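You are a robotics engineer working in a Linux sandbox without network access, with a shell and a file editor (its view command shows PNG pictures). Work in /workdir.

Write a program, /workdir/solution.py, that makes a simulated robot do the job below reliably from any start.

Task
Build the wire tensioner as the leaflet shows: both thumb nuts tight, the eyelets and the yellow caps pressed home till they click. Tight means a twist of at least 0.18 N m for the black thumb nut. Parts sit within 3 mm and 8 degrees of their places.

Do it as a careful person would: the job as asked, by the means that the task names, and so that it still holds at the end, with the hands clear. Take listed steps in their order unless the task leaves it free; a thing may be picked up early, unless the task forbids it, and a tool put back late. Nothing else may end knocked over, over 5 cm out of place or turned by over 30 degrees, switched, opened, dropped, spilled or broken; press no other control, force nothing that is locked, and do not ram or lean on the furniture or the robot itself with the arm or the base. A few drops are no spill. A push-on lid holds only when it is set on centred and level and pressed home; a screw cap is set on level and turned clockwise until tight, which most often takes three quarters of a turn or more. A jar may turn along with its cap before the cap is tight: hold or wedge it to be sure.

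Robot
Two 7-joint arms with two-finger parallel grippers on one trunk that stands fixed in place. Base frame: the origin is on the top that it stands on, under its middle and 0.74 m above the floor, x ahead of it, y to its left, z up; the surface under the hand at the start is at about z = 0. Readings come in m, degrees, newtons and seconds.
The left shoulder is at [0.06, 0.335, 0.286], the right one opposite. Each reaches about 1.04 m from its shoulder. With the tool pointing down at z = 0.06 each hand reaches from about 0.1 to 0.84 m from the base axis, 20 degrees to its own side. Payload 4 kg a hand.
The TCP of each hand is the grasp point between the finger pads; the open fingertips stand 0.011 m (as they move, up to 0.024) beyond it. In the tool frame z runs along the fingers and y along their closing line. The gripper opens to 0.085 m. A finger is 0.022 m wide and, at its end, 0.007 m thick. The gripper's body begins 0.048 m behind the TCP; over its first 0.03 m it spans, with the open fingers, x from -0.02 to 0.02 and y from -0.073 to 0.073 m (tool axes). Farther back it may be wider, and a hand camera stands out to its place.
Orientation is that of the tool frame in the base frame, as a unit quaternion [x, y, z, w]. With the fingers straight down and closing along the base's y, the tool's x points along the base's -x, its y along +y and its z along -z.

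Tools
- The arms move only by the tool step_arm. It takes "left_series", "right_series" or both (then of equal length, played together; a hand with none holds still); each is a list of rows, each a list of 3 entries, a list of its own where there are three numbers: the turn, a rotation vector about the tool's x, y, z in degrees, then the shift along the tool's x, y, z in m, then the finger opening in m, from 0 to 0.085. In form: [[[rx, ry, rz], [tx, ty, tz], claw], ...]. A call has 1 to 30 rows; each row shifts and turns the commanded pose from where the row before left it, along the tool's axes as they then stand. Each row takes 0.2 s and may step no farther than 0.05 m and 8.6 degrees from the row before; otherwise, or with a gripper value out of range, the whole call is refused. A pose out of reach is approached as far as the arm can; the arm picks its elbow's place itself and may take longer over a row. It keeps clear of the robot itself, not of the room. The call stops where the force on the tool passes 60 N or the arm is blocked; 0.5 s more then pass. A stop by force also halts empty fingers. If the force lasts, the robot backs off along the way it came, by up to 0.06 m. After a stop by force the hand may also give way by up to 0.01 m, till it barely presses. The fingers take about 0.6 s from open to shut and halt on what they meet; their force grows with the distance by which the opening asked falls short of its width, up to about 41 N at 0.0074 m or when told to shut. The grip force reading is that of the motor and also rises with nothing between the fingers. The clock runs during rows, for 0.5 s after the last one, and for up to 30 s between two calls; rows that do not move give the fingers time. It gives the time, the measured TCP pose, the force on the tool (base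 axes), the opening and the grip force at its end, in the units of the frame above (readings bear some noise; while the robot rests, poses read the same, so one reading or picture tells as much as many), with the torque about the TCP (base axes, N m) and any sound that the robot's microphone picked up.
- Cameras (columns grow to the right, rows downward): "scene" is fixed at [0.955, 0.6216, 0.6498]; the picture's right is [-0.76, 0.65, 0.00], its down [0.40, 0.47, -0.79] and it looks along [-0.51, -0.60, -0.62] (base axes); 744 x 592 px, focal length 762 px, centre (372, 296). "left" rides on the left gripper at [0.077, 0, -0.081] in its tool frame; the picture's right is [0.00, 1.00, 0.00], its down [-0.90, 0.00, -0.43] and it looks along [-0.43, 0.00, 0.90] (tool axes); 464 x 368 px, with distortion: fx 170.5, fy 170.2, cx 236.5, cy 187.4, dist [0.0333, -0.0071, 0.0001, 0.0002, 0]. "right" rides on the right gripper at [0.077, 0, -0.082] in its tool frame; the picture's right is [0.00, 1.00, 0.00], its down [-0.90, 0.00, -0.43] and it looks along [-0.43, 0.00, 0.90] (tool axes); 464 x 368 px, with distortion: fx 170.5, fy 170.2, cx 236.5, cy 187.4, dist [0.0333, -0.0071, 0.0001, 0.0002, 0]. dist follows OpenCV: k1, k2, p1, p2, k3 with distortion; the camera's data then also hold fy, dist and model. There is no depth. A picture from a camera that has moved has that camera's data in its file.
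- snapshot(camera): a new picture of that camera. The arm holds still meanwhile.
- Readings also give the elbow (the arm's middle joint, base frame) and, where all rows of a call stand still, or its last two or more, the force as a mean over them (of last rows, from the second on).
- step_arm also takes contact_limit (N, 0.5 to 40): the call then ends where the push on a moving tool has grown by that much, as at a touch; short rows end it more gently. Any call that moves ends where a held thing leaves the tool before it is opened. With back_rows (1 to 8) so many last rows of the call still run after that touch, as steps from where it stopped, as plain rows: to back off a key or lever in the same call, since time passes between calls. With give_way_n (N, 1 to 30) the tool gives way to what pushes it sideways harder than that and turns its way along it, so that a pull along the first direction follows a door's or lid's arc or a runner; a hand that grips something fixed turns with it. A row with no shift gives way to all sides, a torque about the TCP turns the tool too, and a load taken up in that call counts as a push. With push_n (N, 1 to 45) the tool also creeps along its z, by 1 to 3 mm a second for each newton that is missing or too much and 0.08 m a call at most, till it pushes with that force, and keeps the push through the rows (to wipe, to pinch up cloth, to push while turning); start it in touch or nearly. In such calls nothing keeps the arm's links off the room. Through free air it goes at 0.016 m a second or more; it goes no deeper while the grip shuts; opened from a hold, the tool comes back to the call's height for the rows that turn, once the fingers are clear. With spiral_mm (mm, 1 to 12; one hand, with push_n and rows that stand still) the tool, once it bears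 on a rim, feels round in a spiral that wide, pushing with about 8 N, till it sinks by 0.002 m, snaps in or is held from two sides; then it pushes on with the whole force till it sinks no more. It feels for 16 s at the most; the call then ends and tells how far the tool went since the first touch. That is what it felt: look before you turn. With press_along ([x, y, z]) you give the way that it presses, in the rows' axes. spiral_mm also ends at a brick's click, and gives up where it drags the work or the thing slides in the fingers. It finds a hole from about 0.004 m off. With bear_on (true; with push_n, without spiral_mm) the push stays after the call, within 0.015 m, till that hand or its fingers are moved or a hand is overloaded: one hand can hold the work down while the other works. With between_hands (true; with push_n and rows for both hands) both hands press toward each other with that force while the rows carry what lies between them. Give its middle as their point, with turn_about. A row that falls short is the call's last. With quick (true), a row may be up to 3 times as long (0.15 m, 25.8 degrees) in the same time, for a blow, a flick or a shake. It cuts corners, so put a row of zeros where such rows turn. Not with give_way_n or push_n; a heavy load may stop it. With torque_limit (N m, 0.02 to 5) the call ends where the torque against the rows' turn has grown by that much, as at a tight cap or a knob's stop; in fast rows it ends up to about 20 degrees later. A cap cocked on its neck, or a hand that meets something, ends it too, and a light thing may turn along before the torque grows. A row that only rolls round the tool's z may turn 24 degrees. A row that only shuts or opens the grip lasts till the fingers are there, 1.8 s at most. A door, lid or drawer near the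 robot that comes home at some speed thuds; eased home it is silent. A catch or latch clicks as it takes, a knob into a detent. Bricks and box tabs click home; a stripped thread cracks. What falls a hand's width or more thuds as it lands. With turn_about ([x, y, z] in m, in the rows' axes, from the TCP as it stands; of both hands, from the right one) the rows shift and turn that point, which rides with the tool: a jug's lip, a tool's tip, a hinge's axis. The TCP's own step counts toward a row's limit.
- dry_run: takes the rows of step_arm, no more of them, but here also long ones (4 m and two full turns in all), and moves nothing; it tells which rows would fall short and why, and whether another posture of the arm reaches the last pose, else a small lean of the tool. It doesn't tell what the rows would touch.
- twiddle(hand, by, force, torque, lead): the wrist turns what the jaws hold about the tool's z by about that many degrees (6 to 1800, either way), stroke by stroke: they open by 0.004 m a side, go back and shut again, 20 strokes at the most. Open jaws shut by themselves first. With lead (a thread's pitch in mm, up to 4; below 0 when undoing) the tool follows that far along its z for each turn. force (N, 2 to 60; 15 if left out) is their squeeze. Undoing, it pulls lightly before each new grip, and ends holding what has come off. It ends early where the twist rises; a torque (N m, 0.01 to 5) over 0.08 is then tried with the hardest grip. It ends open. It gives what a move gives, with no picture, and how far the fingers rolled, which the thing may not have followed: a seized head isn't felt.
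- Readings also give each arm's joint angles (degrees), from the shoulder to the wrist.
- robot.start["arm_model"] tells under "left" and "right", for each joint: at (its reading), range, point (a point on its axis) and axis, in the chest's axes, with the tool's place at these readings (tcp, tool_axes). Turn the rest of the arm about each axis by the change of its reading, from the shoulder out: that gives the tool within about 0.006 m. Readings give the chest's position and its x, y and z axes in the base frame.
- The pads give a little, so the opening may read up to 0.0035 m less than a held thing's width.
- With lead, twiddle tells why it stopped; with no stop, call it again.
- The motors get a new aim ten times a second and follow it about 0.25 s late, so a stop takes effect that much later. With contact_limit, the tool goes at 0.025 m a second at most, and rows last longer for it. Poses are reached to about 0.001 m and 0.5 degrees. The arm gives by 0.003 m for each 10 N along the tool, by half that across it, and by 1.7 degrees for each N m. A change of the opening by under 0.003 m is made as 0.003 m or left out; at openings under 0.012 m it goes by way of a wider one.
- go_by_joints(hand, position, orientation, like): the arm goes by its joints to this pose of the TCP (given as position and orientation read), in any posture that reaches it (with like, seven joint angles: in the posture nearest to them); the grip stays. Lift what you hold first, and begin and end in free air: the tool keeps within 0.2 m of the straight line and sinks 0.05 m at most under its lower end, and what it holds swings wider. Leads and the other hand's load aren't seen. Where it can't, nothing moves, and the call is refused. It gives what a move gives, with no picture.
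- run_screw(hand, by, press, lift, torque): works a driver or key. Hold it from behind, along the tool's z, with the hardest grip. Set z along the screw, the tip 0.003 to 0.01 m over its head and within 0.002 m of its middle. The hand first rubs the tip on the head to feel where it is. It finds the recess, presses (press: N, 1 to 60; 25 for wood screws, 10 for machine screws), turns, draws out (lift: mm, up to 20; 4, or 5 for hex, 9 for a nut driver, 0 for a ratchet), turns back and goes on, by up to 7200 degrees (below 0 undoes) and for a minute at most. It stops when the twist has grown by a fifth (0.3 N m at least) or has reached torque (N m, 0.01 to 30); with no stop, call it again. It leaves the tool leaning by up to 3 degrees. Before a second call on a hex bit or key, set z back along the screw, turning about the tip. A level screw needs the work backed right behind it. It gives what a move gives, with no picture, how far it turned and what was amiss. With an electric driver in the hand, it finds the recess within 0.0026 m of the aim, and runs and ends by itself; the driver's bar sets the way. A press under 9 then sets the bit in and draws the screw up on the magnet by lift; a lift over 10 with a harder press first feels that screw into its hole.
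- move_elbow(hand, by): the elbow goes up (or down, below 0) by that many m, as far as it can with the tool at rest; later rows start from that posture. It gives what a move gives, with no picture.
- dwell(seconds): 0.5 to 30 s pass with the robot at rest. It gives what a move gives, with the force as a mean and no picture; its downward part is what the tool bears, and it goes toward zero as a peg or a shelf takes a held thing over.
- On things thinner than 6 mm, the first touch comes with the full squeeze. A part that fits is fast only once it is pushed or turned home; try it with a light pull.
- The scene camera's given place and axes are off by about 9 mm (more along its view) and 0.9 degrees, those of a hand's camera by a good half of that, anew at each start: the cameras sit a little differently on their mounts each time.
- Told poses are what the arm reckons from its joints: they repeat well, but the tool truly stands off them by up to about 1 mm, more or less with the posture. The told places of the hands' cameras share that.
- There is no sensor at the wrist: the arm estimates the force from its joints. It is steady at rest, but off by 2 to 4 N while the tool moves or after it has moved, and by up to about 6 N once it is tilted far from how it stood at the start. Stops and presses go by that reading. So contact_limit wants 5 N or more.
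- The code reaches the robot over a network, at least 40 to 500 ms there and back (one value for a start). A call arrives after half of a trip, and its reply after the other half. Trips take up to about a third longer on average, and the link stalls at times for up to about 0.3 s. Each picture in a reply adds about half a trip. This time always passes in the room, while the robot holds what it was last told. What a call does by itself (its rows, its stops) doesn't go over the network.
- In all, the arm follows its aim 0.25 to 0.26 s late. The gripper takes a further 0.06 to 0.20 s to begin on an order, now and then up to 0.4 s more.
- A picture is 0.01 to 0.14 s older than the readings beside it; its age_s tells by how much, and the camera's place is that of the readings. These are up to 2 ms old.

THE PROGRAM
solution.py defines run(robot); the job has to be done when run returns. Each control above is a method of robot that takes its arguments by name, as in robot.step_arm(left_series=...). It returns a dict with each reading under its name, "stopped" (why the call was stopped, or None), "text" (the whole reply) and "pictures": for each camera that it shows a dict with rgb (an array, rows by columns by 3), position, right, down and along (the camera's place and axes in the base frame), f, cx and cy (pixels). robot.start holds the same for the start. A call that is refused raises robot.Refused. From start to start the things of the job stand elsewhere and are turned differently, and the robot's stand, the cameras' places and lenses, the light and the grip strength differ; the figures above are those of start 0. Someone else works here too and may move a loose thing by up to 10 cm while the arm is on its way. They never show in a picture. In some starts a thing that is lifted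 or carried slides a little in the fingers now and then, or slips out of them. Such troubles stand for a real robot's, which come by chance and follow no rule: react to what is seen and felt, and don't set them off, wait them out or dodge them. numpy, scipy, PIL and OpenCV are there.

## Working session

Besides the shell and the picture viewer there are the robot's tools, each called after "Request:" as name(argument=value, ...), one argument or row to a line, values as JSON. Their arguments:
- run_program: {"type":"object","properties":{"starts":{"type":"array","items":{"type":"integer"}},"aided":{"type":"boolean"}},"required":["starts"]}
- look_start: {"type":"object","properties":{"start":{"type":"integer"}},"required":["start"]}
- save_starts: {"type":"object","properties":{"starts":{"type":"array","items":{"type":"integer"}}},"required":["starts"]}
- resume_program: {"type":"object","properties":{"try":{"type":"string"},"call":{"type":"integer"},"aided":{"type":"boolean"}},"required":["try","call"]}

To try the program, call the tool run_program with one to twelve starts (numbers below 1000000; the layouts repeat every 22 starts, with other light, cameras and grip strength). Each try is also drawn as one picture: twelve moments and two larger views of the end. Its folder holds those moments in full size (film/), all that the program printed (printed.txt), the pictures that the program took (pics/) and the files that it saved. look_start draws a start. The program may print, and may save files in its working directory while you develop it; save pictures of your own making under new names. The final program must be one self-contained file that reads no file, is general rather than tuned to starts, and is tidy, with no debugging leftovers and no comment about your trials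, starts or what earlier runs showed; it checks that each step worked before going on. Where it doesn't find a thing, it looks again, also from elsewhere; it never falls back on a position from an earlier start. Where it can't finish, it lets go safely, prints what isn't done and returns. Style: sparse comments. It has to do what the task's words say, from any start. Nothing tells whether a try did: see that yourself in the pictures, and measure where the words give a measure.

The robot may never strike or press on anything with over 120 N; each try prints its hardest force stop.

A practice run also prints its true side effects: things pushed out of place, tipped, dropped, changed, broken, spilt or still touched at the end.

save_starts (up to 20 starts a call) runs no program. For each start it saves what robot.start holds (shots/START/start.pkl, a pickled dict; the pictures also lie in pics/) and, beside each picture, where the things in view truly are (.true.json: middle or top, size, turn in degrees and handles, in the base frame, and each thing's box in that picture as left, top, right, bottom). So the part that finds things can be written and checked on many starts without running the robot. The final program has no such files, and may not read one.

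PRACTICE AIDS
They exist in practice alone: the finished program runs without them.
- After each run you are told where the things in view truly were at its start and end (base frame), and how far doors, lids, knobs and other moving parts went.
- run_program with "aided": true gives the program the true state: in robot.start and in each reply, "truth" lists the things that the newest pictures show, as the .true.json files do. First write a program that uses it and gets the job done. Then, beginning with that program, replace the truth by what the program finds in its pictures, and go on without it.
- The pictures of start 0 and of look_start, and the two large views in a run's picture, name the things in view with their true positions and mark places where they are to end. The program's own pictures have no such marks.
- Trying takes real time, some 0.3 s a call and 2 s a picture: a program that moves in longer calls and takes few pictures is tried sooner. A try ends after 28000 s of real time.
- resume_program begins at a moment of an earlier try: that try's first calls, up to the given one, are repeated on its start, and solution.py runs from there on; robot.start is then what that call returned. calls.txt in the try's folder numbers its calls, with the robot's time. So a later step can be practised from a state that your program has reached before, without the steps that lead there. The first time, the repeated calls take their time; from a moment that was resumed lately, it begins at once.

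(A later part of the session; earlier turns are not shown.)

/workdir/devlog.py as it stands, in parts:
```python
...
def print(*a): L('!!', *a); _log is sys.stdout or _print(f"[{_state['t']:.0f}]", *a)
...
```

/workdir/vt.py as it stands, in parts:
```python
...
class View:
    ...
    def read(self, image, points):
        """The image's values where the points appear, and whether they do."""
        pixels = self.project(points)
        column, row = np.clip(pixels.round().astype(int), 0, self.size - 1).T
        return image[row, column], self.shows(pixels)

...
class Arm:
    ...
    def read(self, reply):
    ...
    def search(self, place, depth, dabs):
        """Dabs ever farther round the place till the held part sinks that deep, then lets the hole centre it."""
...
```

Request:
run_program(
  starts=[0,2,3,5,7,10,12,16],
  aided=true,
)

```text
start 0: the program ran to its end; ended at 1350 s after 810 calls; force stops 0; side effects: none; picture: runs/023_start0/film.png
truly, at the start (base frame, m): tensioner plate middle [0.466, 0.102, 0.029], turned -9.0 degrees; steel pressure disc middle [0.683, 0.038, 0.004], turned 153.0 degrees; white wiper pad middle [0.495, -0.097, 0.005], turned -147.0 degrees; white wiper pad middle [0.772, 0.128, 0.005], turned 168.0 degrees; steel pressure disc middle [0.594, -0.065, 0.004], turned 114.0 degrees; tension wheel middle [0.798, -0.007, 0.008], turned -75.0 degrees; orange dancer arm middle [0.193, 0.242, 0.016], turned 140.0 degrees; pink guide pulley middle [0.247, 0.002, 0.006], turned -42.0 degrees; pink guide pulley middle [0.192, 0.124, 0.006], turned 137.0 degrees; black thumb nut middle [0.614, 0.283, 0.008], turned -116.0 degrees; black thumb nut middle [0.526, -0.035, 0.008], turned -145.0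 degrees; yellow retaining cap middle [0.145, 0.169, 0.007], turned -5.0 degrees; yellow retaining cap middle [0.25, 0.113, 0.007], turned 28.0 degrees; yellow retaining cap middle [0.279, -0.148, 0.007], turned -19.0 degrees; red wire eyelet middle [0.074, -0.056, 0.007], turned 48.0 degrees; red wire eyelet middle [0.155, -0.018, 0.007], turned 91.0 degrees
truly, at the end (base frame, m): tensioner plate middle [0.463, 0.1, 0.029], turned -9.0 degrees; steel pressure disc middle [0.384, 0.077, 0.046], turned 144.0 degrees; white wiper pad middle [0.384, 0.078, 0.027], turned -128.0 degrees; white wiper pad middle [0.384, 0.078, 0.037], turned 92.0 degrees; steel pressure disc middle [0.384, 0.078, 0.018], turned 134.0 degrees; tension wheel middle [0.456, 0.132, 0.022], turned 178.0 degrees; orange dancer arm middle [0.549, 0.097, 0.028], turned -65.0 degrees; pink guide pulley middle [0.567, 0.058, 0.029], turned -3.0 degrees; pink guide pulley middle [0.486, 0.054, 0.02], turned 98.0 degrees; black thumb nut middle [0.456, 0.132, 0.039], turned -134.0 degrees; black thumb nut middle [0.384, 0.078, 0.058], turned 131.0 degrees; yellow retaining cap middle [0.486, 0.054, 0.033], turned -43.0 degrees; yellow retaining cap middle [0.532, 0.135, 0.029], turned 65.0 degrees; yellow retaining cap middle [0.567, 0.058, 0.042], turned -99.0 degrees; red wire eyelet middle [0.602, 0.129, 0.024], turned 171.0 degrees; red wire eyelet middle [0.327, 0.087, 0.023], turned -9.0 degrees
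[74] no clear way for the left arm
[222] the fingers missed the eyelet
[233] the eyelet is not where it was
[352] the eyelet in the OUT slot does not go on
[1045] the thumb nut over the wheel is not tight
[1350] the tensioner is built

start 2: the program ran to its end; ended at 1061 s after 682 calls; force stops 0; side effects: none; picture: runs/023_start2/film.png
truly, at the start (base frame, m): tensioner plate middle [0.55, -0.055, 0.029], turned 0.0 degrees; steel pressure disc middle [0.362, -0.029, 0.004], turned 167.0 degrees; white wiper pad middle [0.333, -0.107, 0.005], turned -15.0 degrees; white wiper pad middle [0.478, -0.179, 0.005], turned -100.0 degrees; steel pressure disc middle [0.475, -0.291, 0.004], turned -44.0 degrees; tension wheel middle [0.49, 0.145, 0.008], turned -153.0 degrees; orange dancer arm middle [0.735, 0.139, 0.016], turned 96.0 degrees; pink guide pulley middle [0.632, 0.173, 0.006], turned -111.0 degrees; pink guide pulley middle [0.831, 0.04, 0.006], turned -118.0 degrees; black thumb nut middle [0.314, 0.029, 0.008], turned 7.0 degrees; black thumb nut middle [0.259, 0.019, 0.008], turned 64.0 degrees; yellow retaining cap middle [0.601, -0.199, 0.007], turned 5.0 degrees; yellow retaining cap middle [0.534, 0.074, 0.007], turned 60.0 degrees; yellow retaining cap middle [0.756, -0.213, 0.007], turned 156.0 degrees; red wire eyelet middle [0.69, -0.19, 0.007], turned -171.0 degrees; red wire eyelet middle [0.786, -0.07, 0.007], turned -25.0 degrees
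truly, at the end (base frame, m): tensioner plate middle [0.549, -0.056, 0.029], turned 0.0 degrees; steel pressure disc middle [0.475, -0.091, 0.018], turned 149.0 degrees; white wiper pad middle [0.475, -0.091, 0.037], turned -1.0 degrees; white wiper pad middle [0.474, -0.091, 0.027], turned -86.0 degrees; steel pressure disc middle [0.474, -0.091, 0.046], turned -15.0 degrees; tension wheel middle [0.537, -0.026, 0.022], turned -109.0 degrees; orange dancer arm middle [0.635, -0.044, 0.028], turned -55.0 degrees; pink guide pulley middle [0.58, -0.098, 0.02], turned -142.0 degrees; pink guide pulley middle [0.659, -0.08, 0.029], turned 47.0 degrees; black thumb nut middle [0.475, -0.091, 0.058], turned -50.0 degrees; black thumb nut middle [0.537, -0.026, 0.039], turned 38.0 degrees; yellow retaining cap middle [0.611, -0.01, 0.029], turned 13.0 degrees; yellow retaining cap middle [0.58, -0.098, 0.033], turned 47.0 degrees; yellow retaining cap middle [0.659, -0.08, 0.042], turned 166.0 degrees; red wire eyelet middle [0.681, -0.005, 0.023], turned -180.0 degrees; red wire eyelet middle [0.418, -0.09, 0.024], turned 0.0 degrees
[159] no clear way for the left arm
[362] the wheel has slid in the fingers
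[760] the thumb nut over the wheel is not tight
[1061] the tensioner is built

start 3: the program ran to its end; ended at 1067 s after 722 calls; force stops 0; side effects: none; picture: runs/023_start3/film.png
truly, at the start (base frame, m): tensioner plate middle [0.295, 0.0, 0.029], turned -90.0 degrees; steel pressure disc middle [0.319, 0.24, 0.004], turned -68.0 degrees; white wiper pad middle [0.404, 0.215, 0.005], turned -62.0 degrees; white wiper pad middle [0.491, -0.019, 0.005], turned -174.0 degrees; steel pressure disc middle [0.256, 0.255, 0.004], turned 64.0 degrees; tension wheel middle [0.463, 0.14, 0.008], turned -2.0 degrees; orange dancer arm middle [0.18, -0.301, 0.016], turned 99.0 degrees; pink guide pulley middle [0.419, -0.011, 0.006], turned -104.0 degrees; pink guide pulley middle [0.345, -0.321, 0.006], turned -124.0 degrees; black thumb nut middle [0.139, -0.004, 0.008], turned -46.0 degrees; black thumb nut middle [0.157, 0.1, 0.008], turned 95.0 degrees; yellow retaining cap middle [0.368, -0.246, 0.007], turned -169.0 degrees; yellow retaining cap middle [0.396, -0.128, 0.007], turned -68.0 degrees; yellow retaining cap middle [0.269, -0.301, 0.007], turned -122.0 degrees; red wire eyelet middle [0.42, 0.062, 0.007], turned 99.0 degrees; red wire eyelet middle [0.519, -0.241, 0.007], turned 160.0 degrees
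truly, at the end (base frame, m): tensioner plate middle [0.295, 0.0, 0.029], turned -90.0 degrees; steel pressure disc middle [0.26, 0.075, 0.018], turned -68.0 degrees; white wiper pad middle [0.26, 0.074, 0.027], turned -56.0 degrees; white wiper pad middle [0.261, 0.075, 0.037], turned -153.0 degrees; steel pressure disc middle [0.26, 0.074, 0.046], turned 55.0 degrees; tension wheel middle [0.325, 0.011, 0.022], turned -2.0 degrees; orange dancer arm middle [0.306, -0.086, 0.028], turned -145.0 degrees; pink guide pulley middle [0.271, -0.111, 0.029], turned -160.0 degrees; pink guide pulley middle [0.253, -0.03, 0.02], turned -124.0 degrees; black thumb nut middle [0.325, 0.011, 0.039], turned 14.0 degrees; black thumb nut middle [0.26, 0.075, 0.058], turned 49.0 degrees; yellow retaining cap middle [0.253, -0.03, 0.034], turned -174.0 degrees; yellow retaining cap middle [0.396, -0.128, 0.007], turned -68.0 degrees; yellow retaining cap middle [0.34, -0.063, 0.029], turned -109.0 degrees; red wire eyelet middle [0.261, 0.132, 0.023], turned 90.0 degrees; red wire eyelet middle [0.345, -0.133, 0.023], turned 90.0 degrees
[252] the disc slipped out of the fingers
[264] the disc slipped out of the fingers
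[954] found no cap that can be taken and fitted
[958] found no cap that can be taken and fitted
[969] found no cap that can be taken and fitted
[974] found no cap that can be taken and fitted
[984] found no cap that can be taken and fitted
[989] found no cap that can be taken and fitted
[1000] found no cap that can be taken and fitted
[1004] found no cap that can be taken and fitted
[1014] found no cap that can be taken and fitted
[1018] found no cap that can be taken and fitted
[1029] found no cap that can be taken and fitted
[1033] found no cap that can be taken and fitted
[1044] found no cap that can be taken and fitted
[1048] found no cap that can be taken and fitted
[1058] found no cap that can be taken and fitted
[1063] found no cap that can be taken and fitted
[1067] not done: cap on the dancer arm

start 5: the program ran to its end; ended at 1130 s after 669 calls; force stops 0; side effects: none; picture: runs/023_start5/film.png
truly, at the start (base frame, m): tensioner plate middle [0.295, -0.1, 0.029], turned -90.0 degrees; steel pressure disc middle [0.425, 0.05, 0.004], turned 163.0 degrees; white wiper pad middle [0.275, 0.296, 0.005], turned 77.0 degrees; white wiper pad middle [0.109, 0.083, 0.005], turned -76.0 degrees; steel pressure disc middle [0.515, -0.133, 0.004], turned 145.0 degrees; tension wheel middle [0.345, 0.149, 0.008], turned -141.0 degrees; orange dancer arm middle [0.193, -0.337, 0.016], turned -107.0 degrees; pink guide pulley middle [0.428, -0.037, 0.006], turned 173.0 degrees; pink guide pulley middle [0.407, -0.297, 0.006], turned -35.0 degrees; black thumb nut middle [0.172, -0.036, 0.008], turned 17.0 degrees; black thumb nut middle [0.441, 0.181, 0.008], turned -163.0 degrees; yellow retaining cap middle [0.493, -0.357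, 0.007], turned -21.0 degrees; yellow retaining cap middle [0.136, -0.153, 0.007], turned 81.0 degrees; yellow retaining cap middle [0.521, -0.228, 0.007], turned -27.0 degrees; red wire eyelet middle [0.513, 0.006, 0.007], turned 15.0 degrees; red wire eyelet middle [0.157, -0.112, 0.007], turned -1.0 degrees
truly, at the end (base frame, m): tensioner plate middle [0.295, -0.1, 0.029], turned -90.0 degrees; steel pressure disc middle [0.261, -0.025, 0.046], turned 178.0 degrees; white wiper pad middle [0.26, -0.025, 0.027], turned 59.0 degrees; white wiper pad middle [0.26, -0.025, 0.037], turned -102.0 degrees; steel pressure disc middle [0.26, -0.024, 0.018], turned 133.0 degrees; tension wheel middle [0.326, -0.088, 0.022], turned 91.0 degrees; orange dancer arm middle [0.306, -0.184, 0.028], turned -147.0 degrees; pink guide pulley middle [0.253, -0.13, 0.02], turned 158.0 degrees; pink guide pulley middle [0.27, -0.208, 0.029], turned -148.0 degrees; black thumb nut middle [0.325, -0.088, 0.039], turned 47.0 degrees; black thumb nut middle [0.26, -0.025, 0.058], turned 165.0 degrees; yellow retaining cap middle [0.27, -0.208, 0.042], turned 12.0 degrees; yellow retaining cap middle [0.253, -0.13, 0.033], turned 96.0 degrees; yellow retaining cap middle [0.34, -0.162, 0.029], turned -83.0 degrees; red wire eyelet middle [0.26, 0.032, 0.023], turned 91.0 degrees; red wire eyelet middle [0.346, -0.232, 0.023], turned -89.0 degrees
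[66] the free place is taken
[68] the free place is taken
[69] the free place is taken
[221] the eyelet in the OUT slot does not go on
[757] the thumb nut over the wheel is not tight
[1130] the tensioner is built

start 7: the program ran to its end; ended at 1394 s after 1001 calls; force stops 0; side effects: none; picture: runs/023_start7/film.png
truly, at the start (base frame, m): tensioner plate middle [0.445, 0.216, 0.029], turned -45.0 degrees; steel pressure disc middle [0.565, -0.029, 0.004], turned 16.0 degrees; white wiper pad middle [0.721, 0.115, 0.005], turned 51.0 degrees; white wiper pad middle [0.725, -0.02, 0.005], turned 63.0 degrees; steel pressure disc middle [0.799, 0.205, 0.004], turned 28.0 degrees; tension wheel middle [0.266, -0.155, 0.008], turned 72.0 degrees; orange dancer arm middle [0.161, 0.032, 0.016], turned -65.0 degrees; pink guide pulley middle [0.428, -0.003, 0.006], turned 134.0 degrees; pink guide pulley middle [0.17, -0.077, 0.006], turned -30.0 degrees; black thumb nut middle [0.651, 0.045, 0.008], turned 32.0 degrees; black thumb nut middle [0.556, -0.118, 0.008], turned 116.0 degrees; yellow retaining cap middle [0.091, 0.005, 0.007], turned 21.0 degrees; yellow retaining cap middle [0.22, -0.009, 0.007], turned -145.0 degrees; yellow retaining cap middle [0.404, -0.133, 0.007], turned 50.0 degrees; red wire eyelet middle [0.494, -0.117, 0.007], turned -4.0 degrees; red wire eyelet middle [0.505, -0.061, 0.007], turned 17.0 degrees
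truly, at the end (base frame, m): tensioner plate middle [0.453, 0.233, 0.029], turned -37.0 degrees; steel pressure disc middle [0.565, -0.029, 0.004], turned 16.0 degrees; white wiper pad middle [0.721, 0.115, 0.005], turned 51.0 degrees; white wiper pad middle [0.725, -0.02, 0.005], turned 63.0 degrees; steel pressure disc middle [0.799, 0.205, 0.004], turned 28.0 degrees; tension wheel middle [0.266, -0.155, 0.008], turned 72.0 degrees; orange dancer arm middle [0.161, 0.032, 0.016], turned -65.0 degrees; pink guide pulley middle [0.428, -0.003, 0.006], turned 134.0 degrees; pink guide pulley middle [0.17, -0.077, 0.006], turned -30.0 degrees; black thumb nut middle [0.651, 0.045, 0.008], turned 32.0 degrees; black thumb nut middle [0.556, -0.118, 0.008], turned 116.0 degrees; yellow retaining cap middle [0.091, 0.005, 0.007], turned 21.0 degrees; yellow retaining cap middle [0.22, -0.009, 0.007], turned -145.0 degrees; yellow retaining cap middle [0.404, -0.133, 0.007], turned 50.0 degrees; red wire eyelet middle [0.102, -0.125, 0.007], turned 180.0 degrees; red wire eyelet middle [0.327, 0.285, 0.023], turned -38.0 degrees
[108] the eyelet needs another grip
[116] the fingers missed the eyelet
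[127] the eyelet is not where it was
[236] the eyelet in the OUT slot does not go on
[326] the eyelet in the OUT slot does not go on
[412] the eyelet in the OUT slot does not go on
[506] the eyelet in the OUT slot does not go on
[597] the eyelet in the OUT slot does not go on
[686] the eyelet in the OUT slot does not go on
[783] the eyelet in the OUT slot does not go on
[876] the eyelet in the OUT slot does not go on
[972] the eyelet in the OUT slot does not go on
[1064] the eyelet in the OUT slot does not go on
[1153] the eyelet in the OUT slot does not go on
[1244] the eyelet in the OUT slot does not go on
[1366] the eyelet in the OUT slot does not go on
[1394] not done: eyelet in the OUT slot, lower steel disc, lower pad, upper pad, upper steel disc, tension wheel, thumb nut over the discs, thumb nut over the wheel, dancer arm, pulley on the plate, pulley on the dancer arm, cap over the plate pulley, cap on the pivot, cap on the dancer arm

start 10: the program ran to its end; ended at 1111 s after 680 calls; force stops 0; side effects: none; picture: runs/023_start10/film.png
truly, at the start (base frame, m): tensioner plate middle [0.55, -0.055, 0.029], turned 0.0 degrees; steel pressure disc middle [0.453, -0.268, 0.004], turned -35.0 degrees; white wiper pad middle [0.538, -0.223, 0.005], turned -40.0 degrees; white wiper pad middle [0.447, 0.09, 0.005], turned 156.0 degrees; steel pressure disc middle [0.338, 0.147, 0.004], turned -37.0 degrees; tension wheel middle [0.323, 0.006, 0.008], turned -129.0 degrees; orange dancer arm middle [0.74, -0.232, 0.016], turned -9.0 degrees; pink guide pulley middle [0.574, 0.163, 0.006], turned 2.0 degrees; pink guide pulley middle [0.912, -0.01, 0.006], turned -47.0 degrees; black thumb nut middle [0.644, 0.168, 0.008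], turned 9.0 degrees; black thumb nut middle [0.22, 0.022, 0.008], turned 91.0 degrees; yellow retaining cap middle [0.827, 0.118, 0.007], turned 156.0 degrees; yellow retaining cap middle [0.64, -0.199, 0.007], turned -163.0 degrees; yellow retaining cap middle [0.744, 0.106, 0.007], turned -80.0 degrees; red wire eyelet middle [0.551, 0.083, 0.007], turned -111.0 degrees; red wire eyelet middle [0.748, -0.107, 0.007], turned 83.0 degrees
truly, at the end (base frame, m): tensioner plate middle [0.551, -0.055, 0.029], turned 0.0 degrees; steel pressure disc middle [0.476, -0.089, 0.046], turned -17.0 degrees; white wiper pad middle [0.476, -0.089, 0.037], turned -32.0 degrees; white wiper pad middle [0.476, -0.089, 0.027], turned 148.0 degrees; steel pressure disc middle [0.476, -0.09, 0.018], turned -81.0 degrees; tension wheel middle [0.539, -0.025, 0.022], turned -3.0 degrees; orange dancer arm middle [0.636, -0.044, 0.028], turned -56.0 degrees; pink guide pulley middle [0.581, -0.097, 0.02], turned -30.0 degrees; pink guide pulley middle [0.66, -0.08, 0.029], turned -11.0 degrees; black thumb nut middle [0.476, -0.089, 0.058], turned -62.0 degrees; black thumb nut middle [0.539, -0.025, 0.039], turned 63.0 degrees; yellow retaining cap middle [0.66, -0.08, 0.042], turned 177.0 degrees; yellow retaining cap middle [0.58, -0.097, 0.033], turned -147.0 degrees; yellow retaining cap middle [0.613, -0.01, 0.029], turned 24.0 degrees; red wire eyelet middle [0.683, -0.005, 0.024], turned 180.0 degrees; red wire eyelet middle [0.419, -0.089, 0.023], turned 0.0 degrees
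[118] no clear way for the right arm
[147] no clear way for the left arm
[924] no clear way for the left arm
[997] that is no cap
[1110] the tensioner is built

start 12: the program ran to its end; ended at 1211 s after 740 calls; force stops 0; side effects: none; picture: runs/023_start12/film.png
truly, at the start (base frame, m): tensioner plate middle [0.233, 0.058, 0.029], turned 174.0 degrees; steel pressure disc middle [0.01, 0.192, 0.004], turned -118.0 degrees; white wiper pad middle [0.378, 0.262, 0.005], turned 113.0 degrees; steel pressure disc middle [0.307, 0.219, 0.004], turned -102.0 degrees; tension wheel middle [0.292, 0.338, 0.008], turned 32.0 degrees; orange dancer arm middle [0.018, -0.203, 0.016], turned -3.0 degrees; pink guide pulley middle [0.167, -0.137, 0.006], turned -111.0 degrees; pink guide pulley middle [0.415, -0.18, 0.006], turned -59.0 degrees; black thumb nut middle [0.171, 0.327, 0.008], turned -28.0 degrees; black thumb nut middle [0.263, -0.113, 0.008], turned -148.0 degrees; yellow retaining cap middle [0.087, -0.124, 0.007], turned 24.0 degrees; yellow retaining cap middle [0.266, -0.328, 0.007], turned 0.0 degrees; yellow retaining cap middle [0.201, -0.066, 0.007], turned 175.0 degrees; red wire eyelet middle [0.387, -0.359, 0.007], turned 180.0 degrees; red wire eyelet middle [0.447, -0.035, 0.007], turned 171.0 degrees; leaflet middle [0.594, 0.097, 0.133], turned -87.0 degrees
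truly, at the end (base frame, m): tensioner plate middle [0.241, 0.059, 0.029], turned 174.0 degrees; steel pressure disc middle [0.319, 0.086, 0.046], turned 128.0 degrees; white wiper pad middle [0.319, 0.086, 0.037], turned 86.0 degrees; white wiper pad middle [0.319, 0.086, 0.027], turned 56.0 degrees; steel pressure disc middle [0.319, 0.086, 0.018], turned -110.0 degrees; tension wheel middle [0.25, 0.028, 0.022], turned 158.0 degrees; orange dancer arm middle [0.155, 0.057, 0.028], turned 119.0 degrees; pink guide pulley middle [0.134, 0.095, 0.029], turned -83.0 degrees; pink guide pulley middle [0.216, 0.104, 0.02], turned -22.0 degrees; black thumb nut middle [0.25, 0.028, 0.039], turned 70.0 degrees; black thumb nut middle [0.319, 0.086, 0.058], turned 95.0 degrees; yellow retaining cap middle [0.134, 0.095, 0.042], turned 50.0 degrees; yellow retaining cap middle [0.175, 0.021, 0.029], turned 6.0 degrees; yellow retaining cap middle [0.216, 0.104, 0.033], turned -100.0 degrees; red wire eyelet middle [0.376, 0.08, 0.023], turned 173.0 degrees; red wire eyelet middle [0.104, 0.024, 0.023], turned -7.0 degrees
[50] the eyelet needs another grip
[125] the eyelet in the IN slot does not go on
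[835] the thumb nut over the wheel is not tight
[1211] the tensioner is built

start 16: the program ran to its end; ended at 247 s after 206 calls; force stops 0; side effects: none; picture: runs/023_start16/film.png
truly, at the start (base frame, m): tensioner plate middle [0.452, 0.172, 0.029], turned -11.0 degrees; steel pressure disc middle [0.762, 0.156, 0.004], turned 45.0 degrees; white wiper pad middle [0.836, 0.184, 0.005], turned 11.0 degrees; white wiper pad middle [0.538, -0.032, 0.005], turned 71.0 degrees; steel pressure disc middle [0.437, -0.023, 0.004], turned 142.0 degrees; tension wheel middle [0.721, 0.012, 0.008], turned 88.0 degrees; orange dancer arm middle [0.075, 0.106, 0.016], turned -122.0 degrees; pink guide pulley middle [0.287, -0.034, 0.006], turned -131.0 degrees; pink guide pulley middle [0.149, 0.117, 0.006], turned 20.0 degrees; black thumb nut middle [0.515, -0.086, 0.008], turned 175.0 degrees; black thumb nut middle [0.743, -0.077, 0.008], turned -47.0 degrees; yellow retaining cap middle [0.397, -0.15, 0.007], turned 38.0 degrees; yellow retaining cap middle [0.273, 0.038, 0.007], turned 4.0 degrees; yellow retaining cap middle [0.205, -0.051, 0.007], turned 171.0 degrees; red wire eyelet middle [0.605, -0.11, 0.007], turned 47.0 degrees; red wire eyelet middle [0.607, 0.008, 0.007], turned 71.0 degrees
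truly, at the end (base frame, m): tensioner plate middle [0.452, 0.163, 0.029], turned -8.0 degrees; steel pressure disc middle [0.762, 0.156, 0.004], turned 45.0 degrees; white wiper pad middle [0.836, 0.184, 0.005], turned 11.0 degrees; white wiper pad middle [0.538, -0.032, 0.005], turned 71.0 degrees; steel pressure disc middle [0.437, -0.023, 0.004], turned 142.0 degrees; tension wheel middle [0.721, 0.012, 0.008], turned 88.0 degrees; orange dancer arm middle [0.075, 0.106, 0.016], turned -122.0 degrees; pink guide pulley middle [0.287, -0.034, 0.006], turned -131.0 degrees; pink guide pulley middle [0.149, 0.117, 0.006], turned 20.0 degrees; black thumb nut middle [0.515, -0.086, 0.008], turned 175.0 degrees; black thumb nut middle [0.743, -0.077, 0.008], turned -47.0 degrees; yellow retaining cap middle [0.397, -0.15, 0.007], turned 38.0 degrees; yellow retaining cap middle [0.273, 0.038, 0.007], turned 4.0 degrees; yellow retaining cap middle [0.205, -0.051, 0.007], turned 171.0 degrees; red wire eyelet middle [0.318, 0.145, 0.024], turned 172.0 degrees; red wire eyelet middle [0.63, -0.017, 0.007], turned 105.0 degrees
[59] the fingers missed the eyelet
[65] the eyelet needs another grip
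[160] the eyelet in the IN slot has not stayed on
[187] the right hand did not get there: out of reach
[202] found no eyelet that can be taken and fitted
[206] found no eyelet that can be taken and fitted
[207] found no eyelet that can be taken and fitted
[224] found no eyelet that can be taken and fitted
[229] found no eyelet that can be taken and fitted
[231] found no eyelet that can be taken and fitted
[233] found no eyelet that can be taken and fitted
[234] found no eyelet that can be taken and fitted
[236] found no eyelet that can be taken and fitted
[238] found no eyelet that can be taken and fitted
[239] found no eyelet that can be taken and fitted
[241] found no eyelet that can be taken and fitted
[247] not done: eyelet in the IN slot, eyelet in the OUT slot, lower steel disc, lower pad, upper pad, upper steel disc, tension wheel, thumb nut over the discs, thumb nut over the wheel, dancer arm, pulley on the plate, pulley on the dancer arm, cap over the plate pulley, cap on the pivot, cap on the dancer arm
```

```bash
cd /workdir; ls -la runs/023_start7 | head; grep -v "move_elbow" runs/023_start7/log.txt | sed -n '14,62p' | cut -c1-420
```

```text
total 20208
drwxr-xr-x  4 agent agent     4096 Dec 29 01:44 .
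drwxr-xr-x 40 agent agent     4096 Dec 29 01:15 ..
-rw-r--r--  1 agent agent    21038 Jan  1  1970 calls.txt
drwxr-xr-x  2 agent agent     4096 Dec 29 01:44 film
-rw-r--r--  1 agent agent  1441534 Jan  1  1970 film.png
-rw-r--r--  1 agent agent    32580 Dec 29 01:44 log.txt
drwxr-xr-x  2 agent agent     4096 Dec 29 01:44 pics
-rw-r--r--  1 agent agent     1029 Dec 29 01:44 printed.txt
-rw-r--r--  1 agent agent    78597 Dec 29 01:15 solution.py
[26 54s]   flew right (209,-76,260 h60 t-15) [52, 13, -9, 103, 2, 79, -2]
[27 54s] BEARINGS (537.9,-226.7,0.0 y-93.6) disc 799,196; pad 723,107; nut 647,41; cap 96,6; lever 165,31; cap 403,-138; pulley 424,-2; eyelet 499,-64; plain 356,-85; disc 564,-29; cap 223,-10; nut 554,-118; pad 723,-30; eyelet 488,-119; plain 609,488; plain 502,493; pulley 171,-77; wheel 265,-158
[27 54s] STEP eyelet in the IN slot real 43
[27 54s]   pick left eyelet (499.2,-63.6,0.0 y16.2) (484,-68,25 h16 t50) direct e3.0 s0.80 w0.81
[28 58s]   flew right (389,-335,331 h-0 t0) [17, 2, 18, 100, -1, 78, 2]
[31 66s]   flew left (455,-76,92 h16 t50) [77, 51, 11, 96, 61, 50, -134]
[33 68s]   flew left (490,-66,50 h17 t50) [74, 56, 13, 94, 63, 45, -137]
[34 70s]     feel free [-0.3  0.5  0.3] F 2.0
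[37 73s]   took (505.0,-60.3,0.0 y17.2) s0.76 op 22.0 in hand [-0.2  0.   0.5]
[39 79s]   flew left (343,273,118 h-47 t0) [-12, 18, -28, 130, 15, 34, 20]
[40 79s]     plate (444.9,215.7,-0.1 y-45.8) [([0.445, 0.216], -45.0)] uncovered 0 lever 
[41 81s]   flew left (342,272,64 h-45 t-40) [15, 49, -16, 102, 23, 72, 0]
[45 85s]     feel touch [ 0.1 -0.3  5.4] F -0.9
[51 94s]     search True 0.1,-0.6:0.5/6 -0.0,-0.4:0.4/6 0.2,-1.2:1.1/6 1.1,0.9:-0.8/12 -0.7,-1.1:1.3/5
[52 95s]     feel free [ 0.1 -0.1  3.9] F 8.6
[52 95s]     threaded True [-0.6 -1.2  5.9] rest 4.0 entry 9.0
[57 100s]     step_arm {} (341.0,270.9,38.4 y-45.6) F [-1.8, -0.8, 15.9] op 0.022 q  ['heard: snap']
[58 100s]     press 26 True 6.6/11 5.9/13 5.8/16 3.1/15 1.4/16 1.5/1
[58 100s]     let go, part at (322.8,289.8,22.5 y70.1)
[61 104s]   flew left (341,272,119 h-46 t-0) [-10, 18, -26, 130, 15, 35, 18]
[62 104s]     plate (444.5,215.9,-0.4 y-45.8) [([0.445, 0.216], -45.0)] uncovered  lever 
[62 104s]     height -1.0
[62 104s] STEP eyelet in the OUT slot real 97
[62 104s]   pick left eyelet (492.4,-116.0,0.0 y176.3) (496,-116,25 h-4 t0) aside e5.0 s0.31 w0.75
[63 108s]   flew left (496,-116,107 h-4 t-0) [41, 54, -10, 60, 8, 67, -47]
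[64 108s] !! the eyelet needs another grip
[64 108s] STEP eyelet in the OUT slot real 100
[64 108s]   pick left eyelet (494.3,-116.5,0.0 y-4.7) (490,-116,25 h-5 t0) aside e5.0 s0.78 w0.75
[65 109s]   flew left (490,-116,106 h-5 t0) [42, 53, -10, 62, 9, 66, -47]
[67 111s]   flew left (491,-116,50 h-5 t-0) [41, 57, -10, 64, 9, 60, -47]
[68 114s]     feel free [-0.2 -0.3 -0.7] F -0.2
[70 116s] !! the fingers missed the eyelet
[70 116s] STEP eyelet in the OUT slot real 107
[71 117s]   pick right eyelet (494.5,-116.2,0.0 y-4.6) (493,-116,28 h-5 t-15) aside e6.4 s0.80 w0.75
[72 123s]   flew left (267,586,249 h50 t-0) [-41, 7, 12, 111, -2, 63, 3]
[73 127s]   flew right (503,-116,106 h-4 t-15) [27, 46, 10, 78, -14, 71, -18]
[74 127s] !! the eyelet is not where it was
[74 127s] STEP eyelet in the OUT slot real 115
[74 127s]   pick right eyelet (476.2,-185.1,0.0 y-18.9) (475,-185,28 h-19 t-15) aside e5.3 s0.78 w0.93
[75 129s]   flew right (484,-187,106 h-19 t-15) [21, 40, 12, 90, -17, 64, -20]
[77 131s]   flew right (477,-185,53 h-18 t-15) [21, 45, 12, 93, -19, 58, -17]
[78 133s]     feel free [ 0.2 -0.3 -0.5] F 2.3
[80 135s]   took (478.7,-185.0,0.0 y-17.8) s0.78 op 22.0 in hand [-0.1  0.   0.3]
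[82 141s]   flew right (648,-59,106 h-105 t-15) [22, 50, 8, 68, -22, 56, -111]
[84 142s]   flew right (650,-49,53 h-105 t-15) [23, 55, 7, 69, -24, 50, -110]
[85 145s]     feel free [-0.   0.1  1.1] F 4.8
[85 145s]     let go, part at (650.0,-49.9,0.1 y-105.1)
[88 148s]   flew right (647,-60,106 h-105 t-15) [22, 50, 8, 69, -23, 55, -110]
[89 148s]   aside (647,-60,106 h-105 t-15)
```

```bash
cd /workdir && grep -v "move_elbow" runs/023_start7/log.txt | sed -n '63,96p' | cut -c1-620; grep "plate (" runs/023_start7/log.txt | cut -c1-100 | sed -n 3,12p
```

```text
[89 148s]   pick left eyelet (650.9,-50.2,0.0 y-106.3) (656,-33,24 h-106 t58) direct e3.7 s0.80 w0.94
[90 152s]   flew right (388,-335,330 h-0 t0) [-6, 3, -5, 99, 0, 78, 0]
[92 161s]   flew left (666,1,83 h-106 t58) [2, 76, -16, 43, -42, 78, 115]
[94 162s]   flew left (654,-32,49 h-105 t58) [4, 77, -16, 47, -45, 72, 118]
[95 165s]     feel free [0.7 0.5 0.5] F 1.8
[98 168s]   took (650.0,-49.6,0.0 y-104.7) s0.80 op 22.0 in hand [0.3 0.  1.2]
[100 173s]   flew left (585,143,123 h-46 t-0) [28, 44, 16, 78, -12, 60, 35]
[101 173s]     plate (444.0,219.3,-0.4 y-45.8) [([0.445, 0.216], -45.0)] uncovered 0 lever 
[102 176s]   flew left (584,147,67 h-46 t-32) [30, 73, 20, 33, -5, 104, 27]
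[106 180s]     feel touch [ 0.8 -1.4  7.1] F -1.7
[110 186s]     search True 0.7,-1.0:1.1/4 0.5,-0.6:1.0/3 0.6,-1.1:1.4/4
[111 186s]     feel free [-0.2  0.   5.2] F 8.3
[141 236s]     search False 0.5,-1.3:-3.6/11 0.4,-1.2:-3.7/12 0.5,-1.5:-3.6/12 0.6,-1.3:-3.6/12 0.2,-1.3:-3.7/12 0.7,-1.6:-3.5/14 0.4,-1.2:-3.7/11 0.4,-1.6:-3.5/12 0.8,-1.3:-3.5/14 0.1,-1.2:-3.7/10 0.6,-1.6:-3.5/13 0.6,-1.1:-3.6/13 0.1,-1.4:-3.7/11 0.9,-1.5:-3.4/13 0.2,-1.0:-3.7/13 0.5,-1.6:-3.5/13 0.8,-1.1:-3.5/14 -0.2,-1.2:-3.5/11 0.7,-1.4:-3.2/13 0.4,-0.9:-3.4/12 0.2,-1.4:-3.3/12 0.9,-1.3:-3.2/16 -0.1,-0.9:-3.5/10 0.4,-1.7:-3.3/12 0.7,-1.0:-3.5/12 -0.1,-1.2:-3.4/11 0.8,-1.5:-3.0/14 0.1,-1.0:-3.5/10 0.4,-1.6:-3.3/13 0.8,-1.0:-3.1/14
[141 236s]     threaded False [ 0.8 -1.   5.1] rest 4.0 entry 9.0
[141 236s] !! the eyelet in the OUT slot does not go on
[141 236s] STEP eyelet in the OUT slot real 266
[144 244s]   flew left (154,-126,86 h180 t58) [45, 63, -13, 76, -33, 82, 142]
[146 246s]   flew left (119,-125,49 h180 t58) [47, 65, -13, 81, -35, 75, 145]
[147 249s]     feel touch [ 0.8 -0.7  1.6] F 2.2
[147 249s]     let go, part at (100.8,-125.6,0.6 y179.9)
[150 252s]   flew left (154,-124,86 h-180 t58) [44, 63, -14, 77, -32, 81, 142]
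[151 252s]   aside (154,-124,86 h-180 t58)
[151 252s]   pick left eyelet (100.2,-125.5,0.0 y179.9) (119,-125,24 h180 t58) direct e3.8 s0.87 w0.95
[152 253s]   flew left (152,-126,85 h-180 t58) [45, 63, -14, 77, -32, 81, 142]
[154 255s]   flew left (120,-125,48 h179 t58) [47, 66, -14, 80, -34, 76, 144]
[155 257s]     feel free [0.2 0.2 0.1] F 0.1
[158 260s]   took (101.2,-125.2,0.0 y179.6) s0.78 op 22.0 in hand [-0.   0.   0.1]
[160 267s]   flew left (585,147,121 h-46 t-0) [23, 43, 6, 78, -5, 59, 30]
[161 267s]     plate (444.0,221.6,-0.2 y-44.9) [([0.445, 0.218], -44.0)] uncovered 0 lever 
[162 269s]   flew left (584,152,67 h-45 t-32) [27, 72, 12, 33, 1, 104, 24]
[166 273s]     feel touch [-0.4 -0.2  8.4] F -0.4
[168 275s]     search True 1.0,-1.4:1.8/2
[169 276s]     feel free [-0.2 -0.4  6.2] F 10.0
[199 326s]     search False 0.9,-2.2:-4.3/14 0.7,-2.1:-4.4/13 1.0,-2.3:-4.2/12 1.1,-2.1:-4.2/13 0.6,-2.2:-4.3/12 1.1,-2.2:-4.1/12 0.7,-1.9:-4.3/11 0.9,-2.4:-4.1/12 1.3,-2.2:-4.0/15 0.6,-2.0:-4.2/12 1.2,-2.4:-4.0/14 1.0,-2.0:-4.1/13 0.5,-2.3:-4.1/12 1.4,-2.3:-3.9/15 0.6,-1.9:-4.2/13 1.0,-2.5:-3.9/15 1.2,-2.0:-4.0/16 0.4,-2.2:-4.2/13 1.3,-2.5:-3.9/15 1.0,-1.7:-3.4/12 0.6,-2.3:-3.2/12 1.5,-2.1:-3.0/14 0.4,-2.0:-3.4/11 1.2,-2.4:-3.2/11 1.4,-1.7:-3.3/11 0.3,-2.0:-3.8/9 1.4,-2.3:-3.2/13 0.3,-1.7:-3.8/11 0.6,-2.8:-3.5/10 1.4,-2.0:-3.5/14
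[101 173s]     plate (444.0,219.3,-0.4 y-45.8) [([0.445, 0.216], -45.0)] uncovered 0 lever 
[161 267s]     plate (444.0,221.6,-0.2 y-44.9) [([0.445, 0.218], -44.0)] uncovered 0 lever 
[219 357s]     plate (449.4,218.3,-0.3 y-45.2) [([0.451, 0.215], -45.0)] uncovered 0 lever 
[273 444s]     plate (448.9,218.8,-0.5 y-45.2) [([0.45, 0.215], -45.0)] uncovered 0 lever 
[330 535s]     plate (449.9,220.7,-0.4 y-44.4) [([0.451, 0.217], -44.0)] uncovered 0 lever 
[388 623s]     plate (450.1,222.6,0.0 y-43.3) [([0.451, 0.219], -43.0)] uncovered 0 lever 
[447 712s]     plate (450.5,224.6,-0.3 y-42.6) [([0.452, 0.221], -42.0)] uncovered 0 lever 
[510 809s]     plate (450.3,225.9,-0.2 y-42.0) [([0.452, 0.223], -42.0)] uncovered 0 lever 
[573 905s]     plate (450.5,228.2,-0.4 y-41.2) [([0.452, 0.224], -41.0)] uncovered 0 lever 
[633 998s]     plate (450.6,229.5,0.1 y-40.5) [([0.452, 0.226], -40.0)] uncovered 0 lever 
```

```bash
cd /workdir && cat > summ.py <<'E'
import sys,re,glob
for d in sys.argv[1:]:
    L=open(d+'/log.txt').read().splitlines(); print('==',d.split('/')[-1],[re.sub(r'.*located ','',l) for l in L if 'located' in l][:3]); out=[]; step=''; n=0
    for l in L:
        if 'STEP' in l: step=re.sub(r'.*STEP (.*) real.*',r'\1',l); step=''.join(w[:3] for w in step.replace('the ','').replace('thumb ','').replace('steel ','').split()[:3] if w not in('in','on','over'))
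        if 'search' in l: n+=len(l.split('search ')[1].split())-1
        if 'flew' in l: side=l.split('flew ')[1][0]
        if 'threaded' in l: v=re.findall(r'-?[\d.]+',l.split('threaded')[1]); out.append(f"{step}/{side}{'' if 'True' in l else '!'} {v[0]},{v[1]},{float(v[2])-float(v[3]):.1f}"+(f" n{n}" if n else '')); n=0
        if 'height' in l: out[-1]+=' h'+l.split('height ')[1]
        if 'press ' in l: v=l.split('press ')[1].split(); out[-1]+=f" P{v[0]}{v[1][0]}"+str(max(int(x.split('/')[1]) for x in v[2:]))
    print(' | '.join(out[:22]))
E
python summ.py runs/023_start{0,2,3,5,10,12,16,7}
```

```text
== 023_start0 ['4 (466.6,102.0,0.0 y-8.6) [-3.4 -1.4 -2. ] [-0.34  0.3  -0.88]', '4 (466.4,102.0,0.0 y-9.3) [1.8 0.4 4.9] [ 0.24 -0.15  0.34]']
eyeIN/l -1.9,1.3,1.3 n23 P26T19 h2.5 | eyeOUT/r! -1.4,-2.4,1.1 n38 | eyeOUT/r -3.2,0.5,0.9 n18 P26T23 hNone hNone hNone hNone h-0.5 | lowdis/r 0.6,0.5,-0.0 h-0.6 | lowpad/r 0.2,0.3,35.1 n2 h-0.3 | upppad/r 0.3,0.8,24.9 n2 h-0.8 | uppdis/l 0.3,-0.1,-0.2 h-0.6 | tenwhe/r 0.,0.1,0.3 h0.2 | nutdis/r 0.6,0.3,-0.5 n2 h5.1 h5.3 h-0.2 | nutwhe/l -0.1,0.2,0.5 n2 h-2.6 h-3.5 h1.6 hNone h0.5 | danarm/r -0.7,0.5,0.0 h-0.1 | pulpla/r -0.2,0.1,-0.1 h0.8 | puldan/r -0.4,0.4,0.4 h0.6 | cappla/r 0.2,0.1,0.2 P26T20 h-1.7 | cappiv/r 0.2,1.7,0.4 n2 P26F28 h-1.0 h-0.8 P52T26 | capdan/r -0.2,0.1,0.6 P26T12 h0.8
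== 023_start2 ['4 (550.2,-55.9,0.0 y-0.9) [ 2.8  4.2 -5.8] [-0.11 -0.11  0.99]', '4 (550.4,-54.9,0.0 y-0.2) [ 1.4 -4.5  3.8] [-0.33 -0.04 -0.  ]']
eyeIN/r 2.8,-0.4,1.1 n14 P26F32 h-3.0 hNone P52T53 | eyeOUT/r -2.1,-1.,1.7 n26 P26T13 h6.2 | lowdis/l -0.1,0.1,4.0 h-3.3 | lowpad/l 0.3,-0.1,30.2 n2 h-0.4 | upppad/l 0.6,-0.5,25.9 n2 h-1.7 | uppdis/r 0.2,-0.1,-0.5 h0.4 | tenwhe/r 0.5,0.3,0.1 h-0.1 | nutdis/r 0.4,0.3,0.1 n2 h5.3 h5.4 h-0.5 | nutwhe/r 0.3,-0.1,0.2 n2 h-3.8 h-3.8 h1.9 hNone hNone | danarm/l -0.4,1.3,-1.4 n7 h-0.6 | pulpla/l 0.3,-0.,0.3 h-2.1 | puldan/r 0.6,0.1,0.3 h1.0 | cappla/r 0.7,1.4,0.7 P26T17 h-1.5 | cappiv/r 0.5,0.6,0.0 P26F26 h0.5 h0.6 P52T21 | capdan/r 0.1,-1.,-0.1 P26F27 h0.0 h1.0 P52T24
== 023_start3 ['4 (296.5,0.6,0.0 y-90.8) [ 1.4  4.1 -3. ] [ 0.02 -0.18  0.42]', '4 (294.5,-0.1,0.0 y-89.8) [ 0.9  2.4 -6.1] [-0.23  0.46 -0.27]']
eyeIN/r 0.9,2.4,1.4 n4 P26T17 h0.5 | eyeOUT/r 0.4,0.,1.1 P26T18 h-0.4 | lowdis/r -0.2,-0.4,-0.4 h0.1 | lowpad/r 0.3,0.,34.8 n2 h-0.5 | upppad/r 0.4,-0.,24.7 n2 h-0.9 | uppdis/r 0.6,0.1,-0.4 h0.3 | tenwhe/r 0.1,0.1,0.3 h-0.3 | nutdis/r -0.3,0.5,-0.7 n2 h5.5 h4.9 h-0.6 | nutwhe/r 0.5,0.1,0.9 n2 hNone h-2.0 hNone h0.7 | danarm/l -1.5,-0.6,-0.4 n5 h-0.7 | pulpla/l -0.7,-0.6,0.5 h0.2 | puldan/l -1.8,-0.4,-0.4 n5 h0.5 | cappla/l -0.5,-1.9,0.4 n3 P26F29 h1.2 | cappiv/l -1.1,-0.6,0.3 n2 P26T14 h-1.2
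== 023_start5 ['4 (295.3,-99.0,0.0 y-90.1) [ 4.1 -0.2 -0.6] [-0.03  0.17  0.26]', '4 (294.9,-100.6,0.0 y-89.3) [-0.4 -0.8  2.7] [ 0.16  0.9  -1.02]']
eyeIN/r -0.2,0.6,2.0 P26T13 h-0.1 | eyeOUT/r! 4.3,2.,4.3 n30 | eyeOUT/r 0.8,-2.5,1.1 n11 P26T19 h-3.2 | lowdis/l -0.1,-0.8,-0.3 h0.3 | lowpad/r 0.1,-0.2,34.9 n2 h0.2 | upppad/r 0.2,-0.3,25.1 n2 h-0.2 | uppdis/r 0.3,-0.1,-0.1 h-1.5 | tenwhe/r 0.5,0.1,0.7 h-0.1 | nutdis/r -0.,0.5,-0.3 n2 h5.5 h5.1 h-0.3 | nutwhe/l 0.1,-0.6,0.3 n2 h-3.5 h-3.3 h3.4 hNone h0.2 | danarm/l 0.2,-0.1,-0.4 h-0.8 | pulpla/l -0.6,-0.5,-0.2 h0.4 | puldan/l -0.9,-0.3,-1.0 h0.4 | cappla/l 0.,-1.,0.2 P26T27 h-2.0 | cappiv/l -0.3,-1.,-0.4 P26T22 h-0.8 | capdan/l -1.3,-0.2,-0.4 P26T23 h1.2
== 023_start10 ['4 (550.0,-55.8,0.0 y-0.0) [-1.9 -1.9  0.9] [-0.44  0.03 -0.28]', '4 (549.3,-53.8,0.0 y0.9) [ 2.3  3.  -4.8] [-0.08  0.07 -0.51]']
eyeIN/r -0.1,0.7,2.0 P26T12 h-0.5 | eyeOUT/l 3.,0.4,1.7 n30 P26F28 h3.1 h2.0 P52F37 hNone P52T37 | lowdis/r 0.1,-0.,-0.1 h0.2 | lowpad/r -0.3,-0.3,35.1 n2 h-0.5 | upppad/r 0.7,0.4,25.0 n2 h-1.2 | uppdis/r 0.1,0.3,-0.5 h-1.5 | tenwhe/r 0.,0.3,-0.8 h-0.3 | nutdis/l 0.9,-0.1,0.1 n2 h5.4 h5.3 h-0.8 | nutwhe/r -0.4,0.2,0.5 n2 h-2.7 h6.9 hNone | danarm/r -0.,-0.2,0.4 h-0.3 | pulpla/l 0.6,-0.3,-0.1 h-1.2 | puldan/r 0.7,0.1,0.3 h1.1 | cappla/r 0.6,0.5,-0.1 P26T24 h-1.0 | cappiv/r -0.2,0.5,0.3 P26T16 h-0.3 | capdan/r 0.1,0.,-0.1 P26T14 h1.6
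== 023_start12 ['4 (233.5,57.1,0.0 y172.7) [ 3.8 -5.7 -2.8] [-0.66 -0.24  1.7 ]', '4 (233.1,58.2,0.0 y173.3) [-2.7 -3.  -6.4] [ 0.19 -0.01  0.94]']
eyeIN/r! 0.,-1.,0.4 n33 | eyeIN/r -1.2,-1.5,1.2 n13 P26T24 hNone hNone hNone h6.0 | eyeOUT/r -0.6,-0.6,1.1 n1 P26T17 h0.8 | lowdis/r -0.2,0.4,0.9 h-0.5 | lowpad/r -0.,-0.7,34.5 n2 h-0.2 | upppad/r 0.3,0.8,25.3 n2 h-0.1 | uppdis/r -0.3,0.1,0.7 h-0.6 | tenwhe/r 0.2,-0.,0.4 h0.0 | nutdis/l -0.6,-0.2,-1.0 n2 h5.1 h4.8 h-1.0 | nutwhe/r 0.,-0.4,0.6 n2 h-3.6 h-3.5 hNone h1.8 hNone | danarm/l -0.3,-0.8,0.0 h-0.1 | pulpla/r 0.6,0.9,0.1 h-0.3 | puldan/r 0.6,1.2,-0.2 h0.3 | cappla/r 1.,1.2,0.4 n1 P26T24 h0.1 | cappiv/l -0.,-1.8,0.0 n1 P26T18 h-2.1 | capdan/r -0.8,0.5,-0.5 P26T15 hNone h4.2
== 023_start16 ['4 (450.7,171.8,0.0 y-10.6) [-1.7  2.8 -0.7] [ 0.39 -0.52 -0.88]', '4 (452.1,171.7,0.0 y-10.5) [3.6 1.4 2.3] [-0.46  0.25 -0.7 ]', '4 (452.6,162.1,0.0 y-7.5) [3.6 1.4 2.3] [-0.46  0.25 -0.7 ]']
eyeIN/r -2.9,0.6,1.3 n18 P26T19 hNone hNone hNone hNone hNone
== 023_start7 ['4 (445.2,216.4,0.0 y-45.7) [ 3.8 -3.6 -7.6] [-0.07 -0.24  0.38]', '4 (445.4,215.5,0.0 y-46.6) [ 0.3 -1.1  3.8] [ 0.16 -0.29  1.27]']
eyeIN/l -0.6,-1.2,1.9 n5 P26T16 h-1.0 | eyeOUT/l! 0.8,-1.,1.1 n33 | eyeOUT/l! 1.4,-2.,1.5 n31 | eyeOUT/l! 5.,1.5,4.8 n30 | eyeOUT/l! 1.3,-1.9,1.4 n33 | eyeOUT/l! 1.6,-2.3,1.1 n33 | eyeOUT/l! 1.6,-1.9,1.0 n33 | eyeOUT/l! 0.4,-1.,1.3 n38 | eyeOUT/l! 1.9,-2.1,1.2 n36 | eyeOUT/l! 1.8,-2.5,0.9 n36 | eyeOUT/l! 2.3,-1.5,0.8 n36 | eyeOUT/l! 1.8,-1.3,1.4 n33 | eyeOUT/l! 1.3,-2.1,1.5 n33 | eyeOUT/l! 2.8,-2.1,0.6 n49
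```

```bash
cd /workdir && cat > eye.py <<'E'
import sys,re,numpy as np
for d in sys.argv[1:]:
    L=open(d+'/log.txt').read().splitlines(); k=0
    for l in L:
        if 'STEP' in l: eye='eyelet' in l; st=l.split('in the ')[-1][:3]; ev=[]
        if 'STEP' not in l and 'eye' not in dir(): continue
        if not eye: continue
        if 'took' in l: pt=t; ih=l.split('in hand')[1]; ev=[]
        if 'flew' in l: side=l.split('flew ')[1][0]; h,t=map(float,re.search(r' h(-?\d+) t(-?\d+)',l).groups()); q=l.split(') ')[1]
        R=lambda x,y:(x*np.cos(np.radians(h))+y*np.sin(np.radians(h)),-x*np.sin(np.radians(h))+y*np.cos(np.radians(h))) 
        if 'plate (' in l: unc=l.split('uncovered')[1].split('lever')[0]
        if 'feel' in l: v=[float(x) for x in re.findall(r'-?[\d.]+',l.split('feel')[1])]; ev.append('f%.1f'%(v[2]+2))
        if 'search' in l:
            D=re.findall(r'(-?[\d.]+),(-?[\d.]+):(-?[\d.]+)/',l); x,y,z=map(float,D[-1]); ev.append(f"s{len(D)}{l.split('search ')[1][0]}"+'(%.1f,%.1f)'%R(x,y))
        if 'threaded' in l:
            v=[float(x) for x in re.findall(r'-?[\d.]+',l.split('threaded')[1])]; k+=1
            if k<5: print(d[-7:],st,side,'pick t',pt,ih,'seat h',h,'t',t,'unc',unc,'off %.1f,%.1f z%.1f'%(*R(*v[:2]),v[2]),' '.join(ev))
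E
python eye.py runs/023_start{0,2,3,5,10,12,16,7}
```

```text
_start0 IN  l pick t 50.0  [ 0.1  0.  -0.3] seat h -9.0 t -40.0 unc  0  off -2.1,1.0 z5.3 f7.1 s23T(-2.2,1.0) f5.3
_start0 OUT r pick t -35.0  [-0.6  0.   0.8] seat h -10.0 t 55.0 unc  0  off -1.0,-2.6 z5.1 f8.5 s8T(-0.7,-1.7) f6.6 s30F(-1.0,-2.6)
_start0 OUT r pick t -40.0  [-0.2  0.   0.8] seat h -9.0 t 50.0 unc  0  off -3.2,-0.0 z4.9 f6.5 s18T(-3.3,-0.0) f4.9
_start2 IN  r pick t 50.0  [1.  0.  0.1] seat h -0.0 t -40.0 unc  0  off 2.8,-0.4 z5.1 f6.5 s14T(2.8,-0.4) f5.1
_start2 OUT r pick t -40.0  [ 0.6  0.  -0. ] seat h -1.0 t 50.0 unc  0  off -2.1,-1.0 z5.7 f8.1 s26T(-2.2,-0.9) f5.7
_start3 IN  r pick t 58.0  [-0.6  0.   0.6] seat h 90.0 t -32.0 unc  0  off 2.4,-0.9 z5.4 f7.3 s4T(2.2,-1.0) f5.4
_start3 OUT r pick t 55.0  [ 0.3  0.  -0.5] seat h 90.0 t -35.0 unc  0  off 0.0,-0.4 z5.1 f5.1
_start5 IN  r pick t 45.0  [0.  0.  0.4] seat h 90.0 t -45.0 unc  0  off 0.6,0.2 z6.0 f6.0
_start5 OUT r pick t 45.0  [-0.7  0.   0.1] seat h -89.0 t -45.0 unc  0  off -1.9,4.3 z8.3 f6.9 s30F(-1.9,4.3)
_start5 OUT r pick t 45.0  [-0.4  0.   1.1] seat h -89.0 t -45.0 unc  0  off 2.5,0.8 z5.1 f6.9 s11T(2.5,0.7) f5.1
start10 IN  r pick t 50.0  [-0.4  0.   0.7] seat h 0.0 t -40.0 unc  0  off -0.1,0.7 z6.0 f6.0
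start10 OUT l pick t 55.0  [-0.7  0.   0.3] seat h 180.0 t -35.0 unc  0  off -3.0,-0.4 z5.7 f8.0 s30T(-3.1,-0.7) f5.7
start12 IN  r pick t -40.0  [0.  0.  0.8] seat h -7.0 t 50.0 unc  0  off 0.1,-1.0 z4.4 f8.5 s3T(0.0,-1.0) f6.7 s30F(0.1,-1.0)
start12 IN  r pick t -40.0  [-0.5  0.  -0.2] seat h -7.0 t 50.0 unc  0  off -1.0,-1.6 z5.2 f7.7 s13T(-1.2,-1.8) f5.2
start12 OUT r pick t 55.0  [0.3 0.  0.9] seat h -7.0 t -35.0 unc  0  off -0.5,-0.7 z5.1 f7.9 s1T(-0.5,-0.6) f5.1
start16 IN  r pick t 50.0  [ 0.4  0.  -0.2] seat h 170.0 t -40.0 unc  0  off 3.0,-0.1 z5.3 f7.7 s18T(2.8,0.1) f5.3
_start7 IN  l pick t 50.0  [-0.2  0.   0.5] seat h -45.0 t -40.0 unc  0  off 0.4,-1.3 z5.9 f7.4 s5T(0.3,-1.3) f5.9
_start7 OUT l pick t 58.0  [0.3 0.  1.2] seat h -46.0 t -32.0 unc  0  off 1.3,-0.1 z5.1 f9.1 s3T(1.2,-0.3) f7.2 s30F(1.3,-0.1)
_start7 OUT l pick t 58.0  [-0.   0.   0.1] seat h -45.0 t -32.0 unc  0  off 2.4,-0.4 z5.5 f10.4 s1T(1.7,-0.3) f8.2 s30F(2.4,-0.4)
_start7 OUT l pick t 58.0  [-0.   0.   0.5] seat h -45.0 t -32.0 unc  0  off 2.5,4.6 z8.8 f8.1 s30F(2.5,4.6)
```

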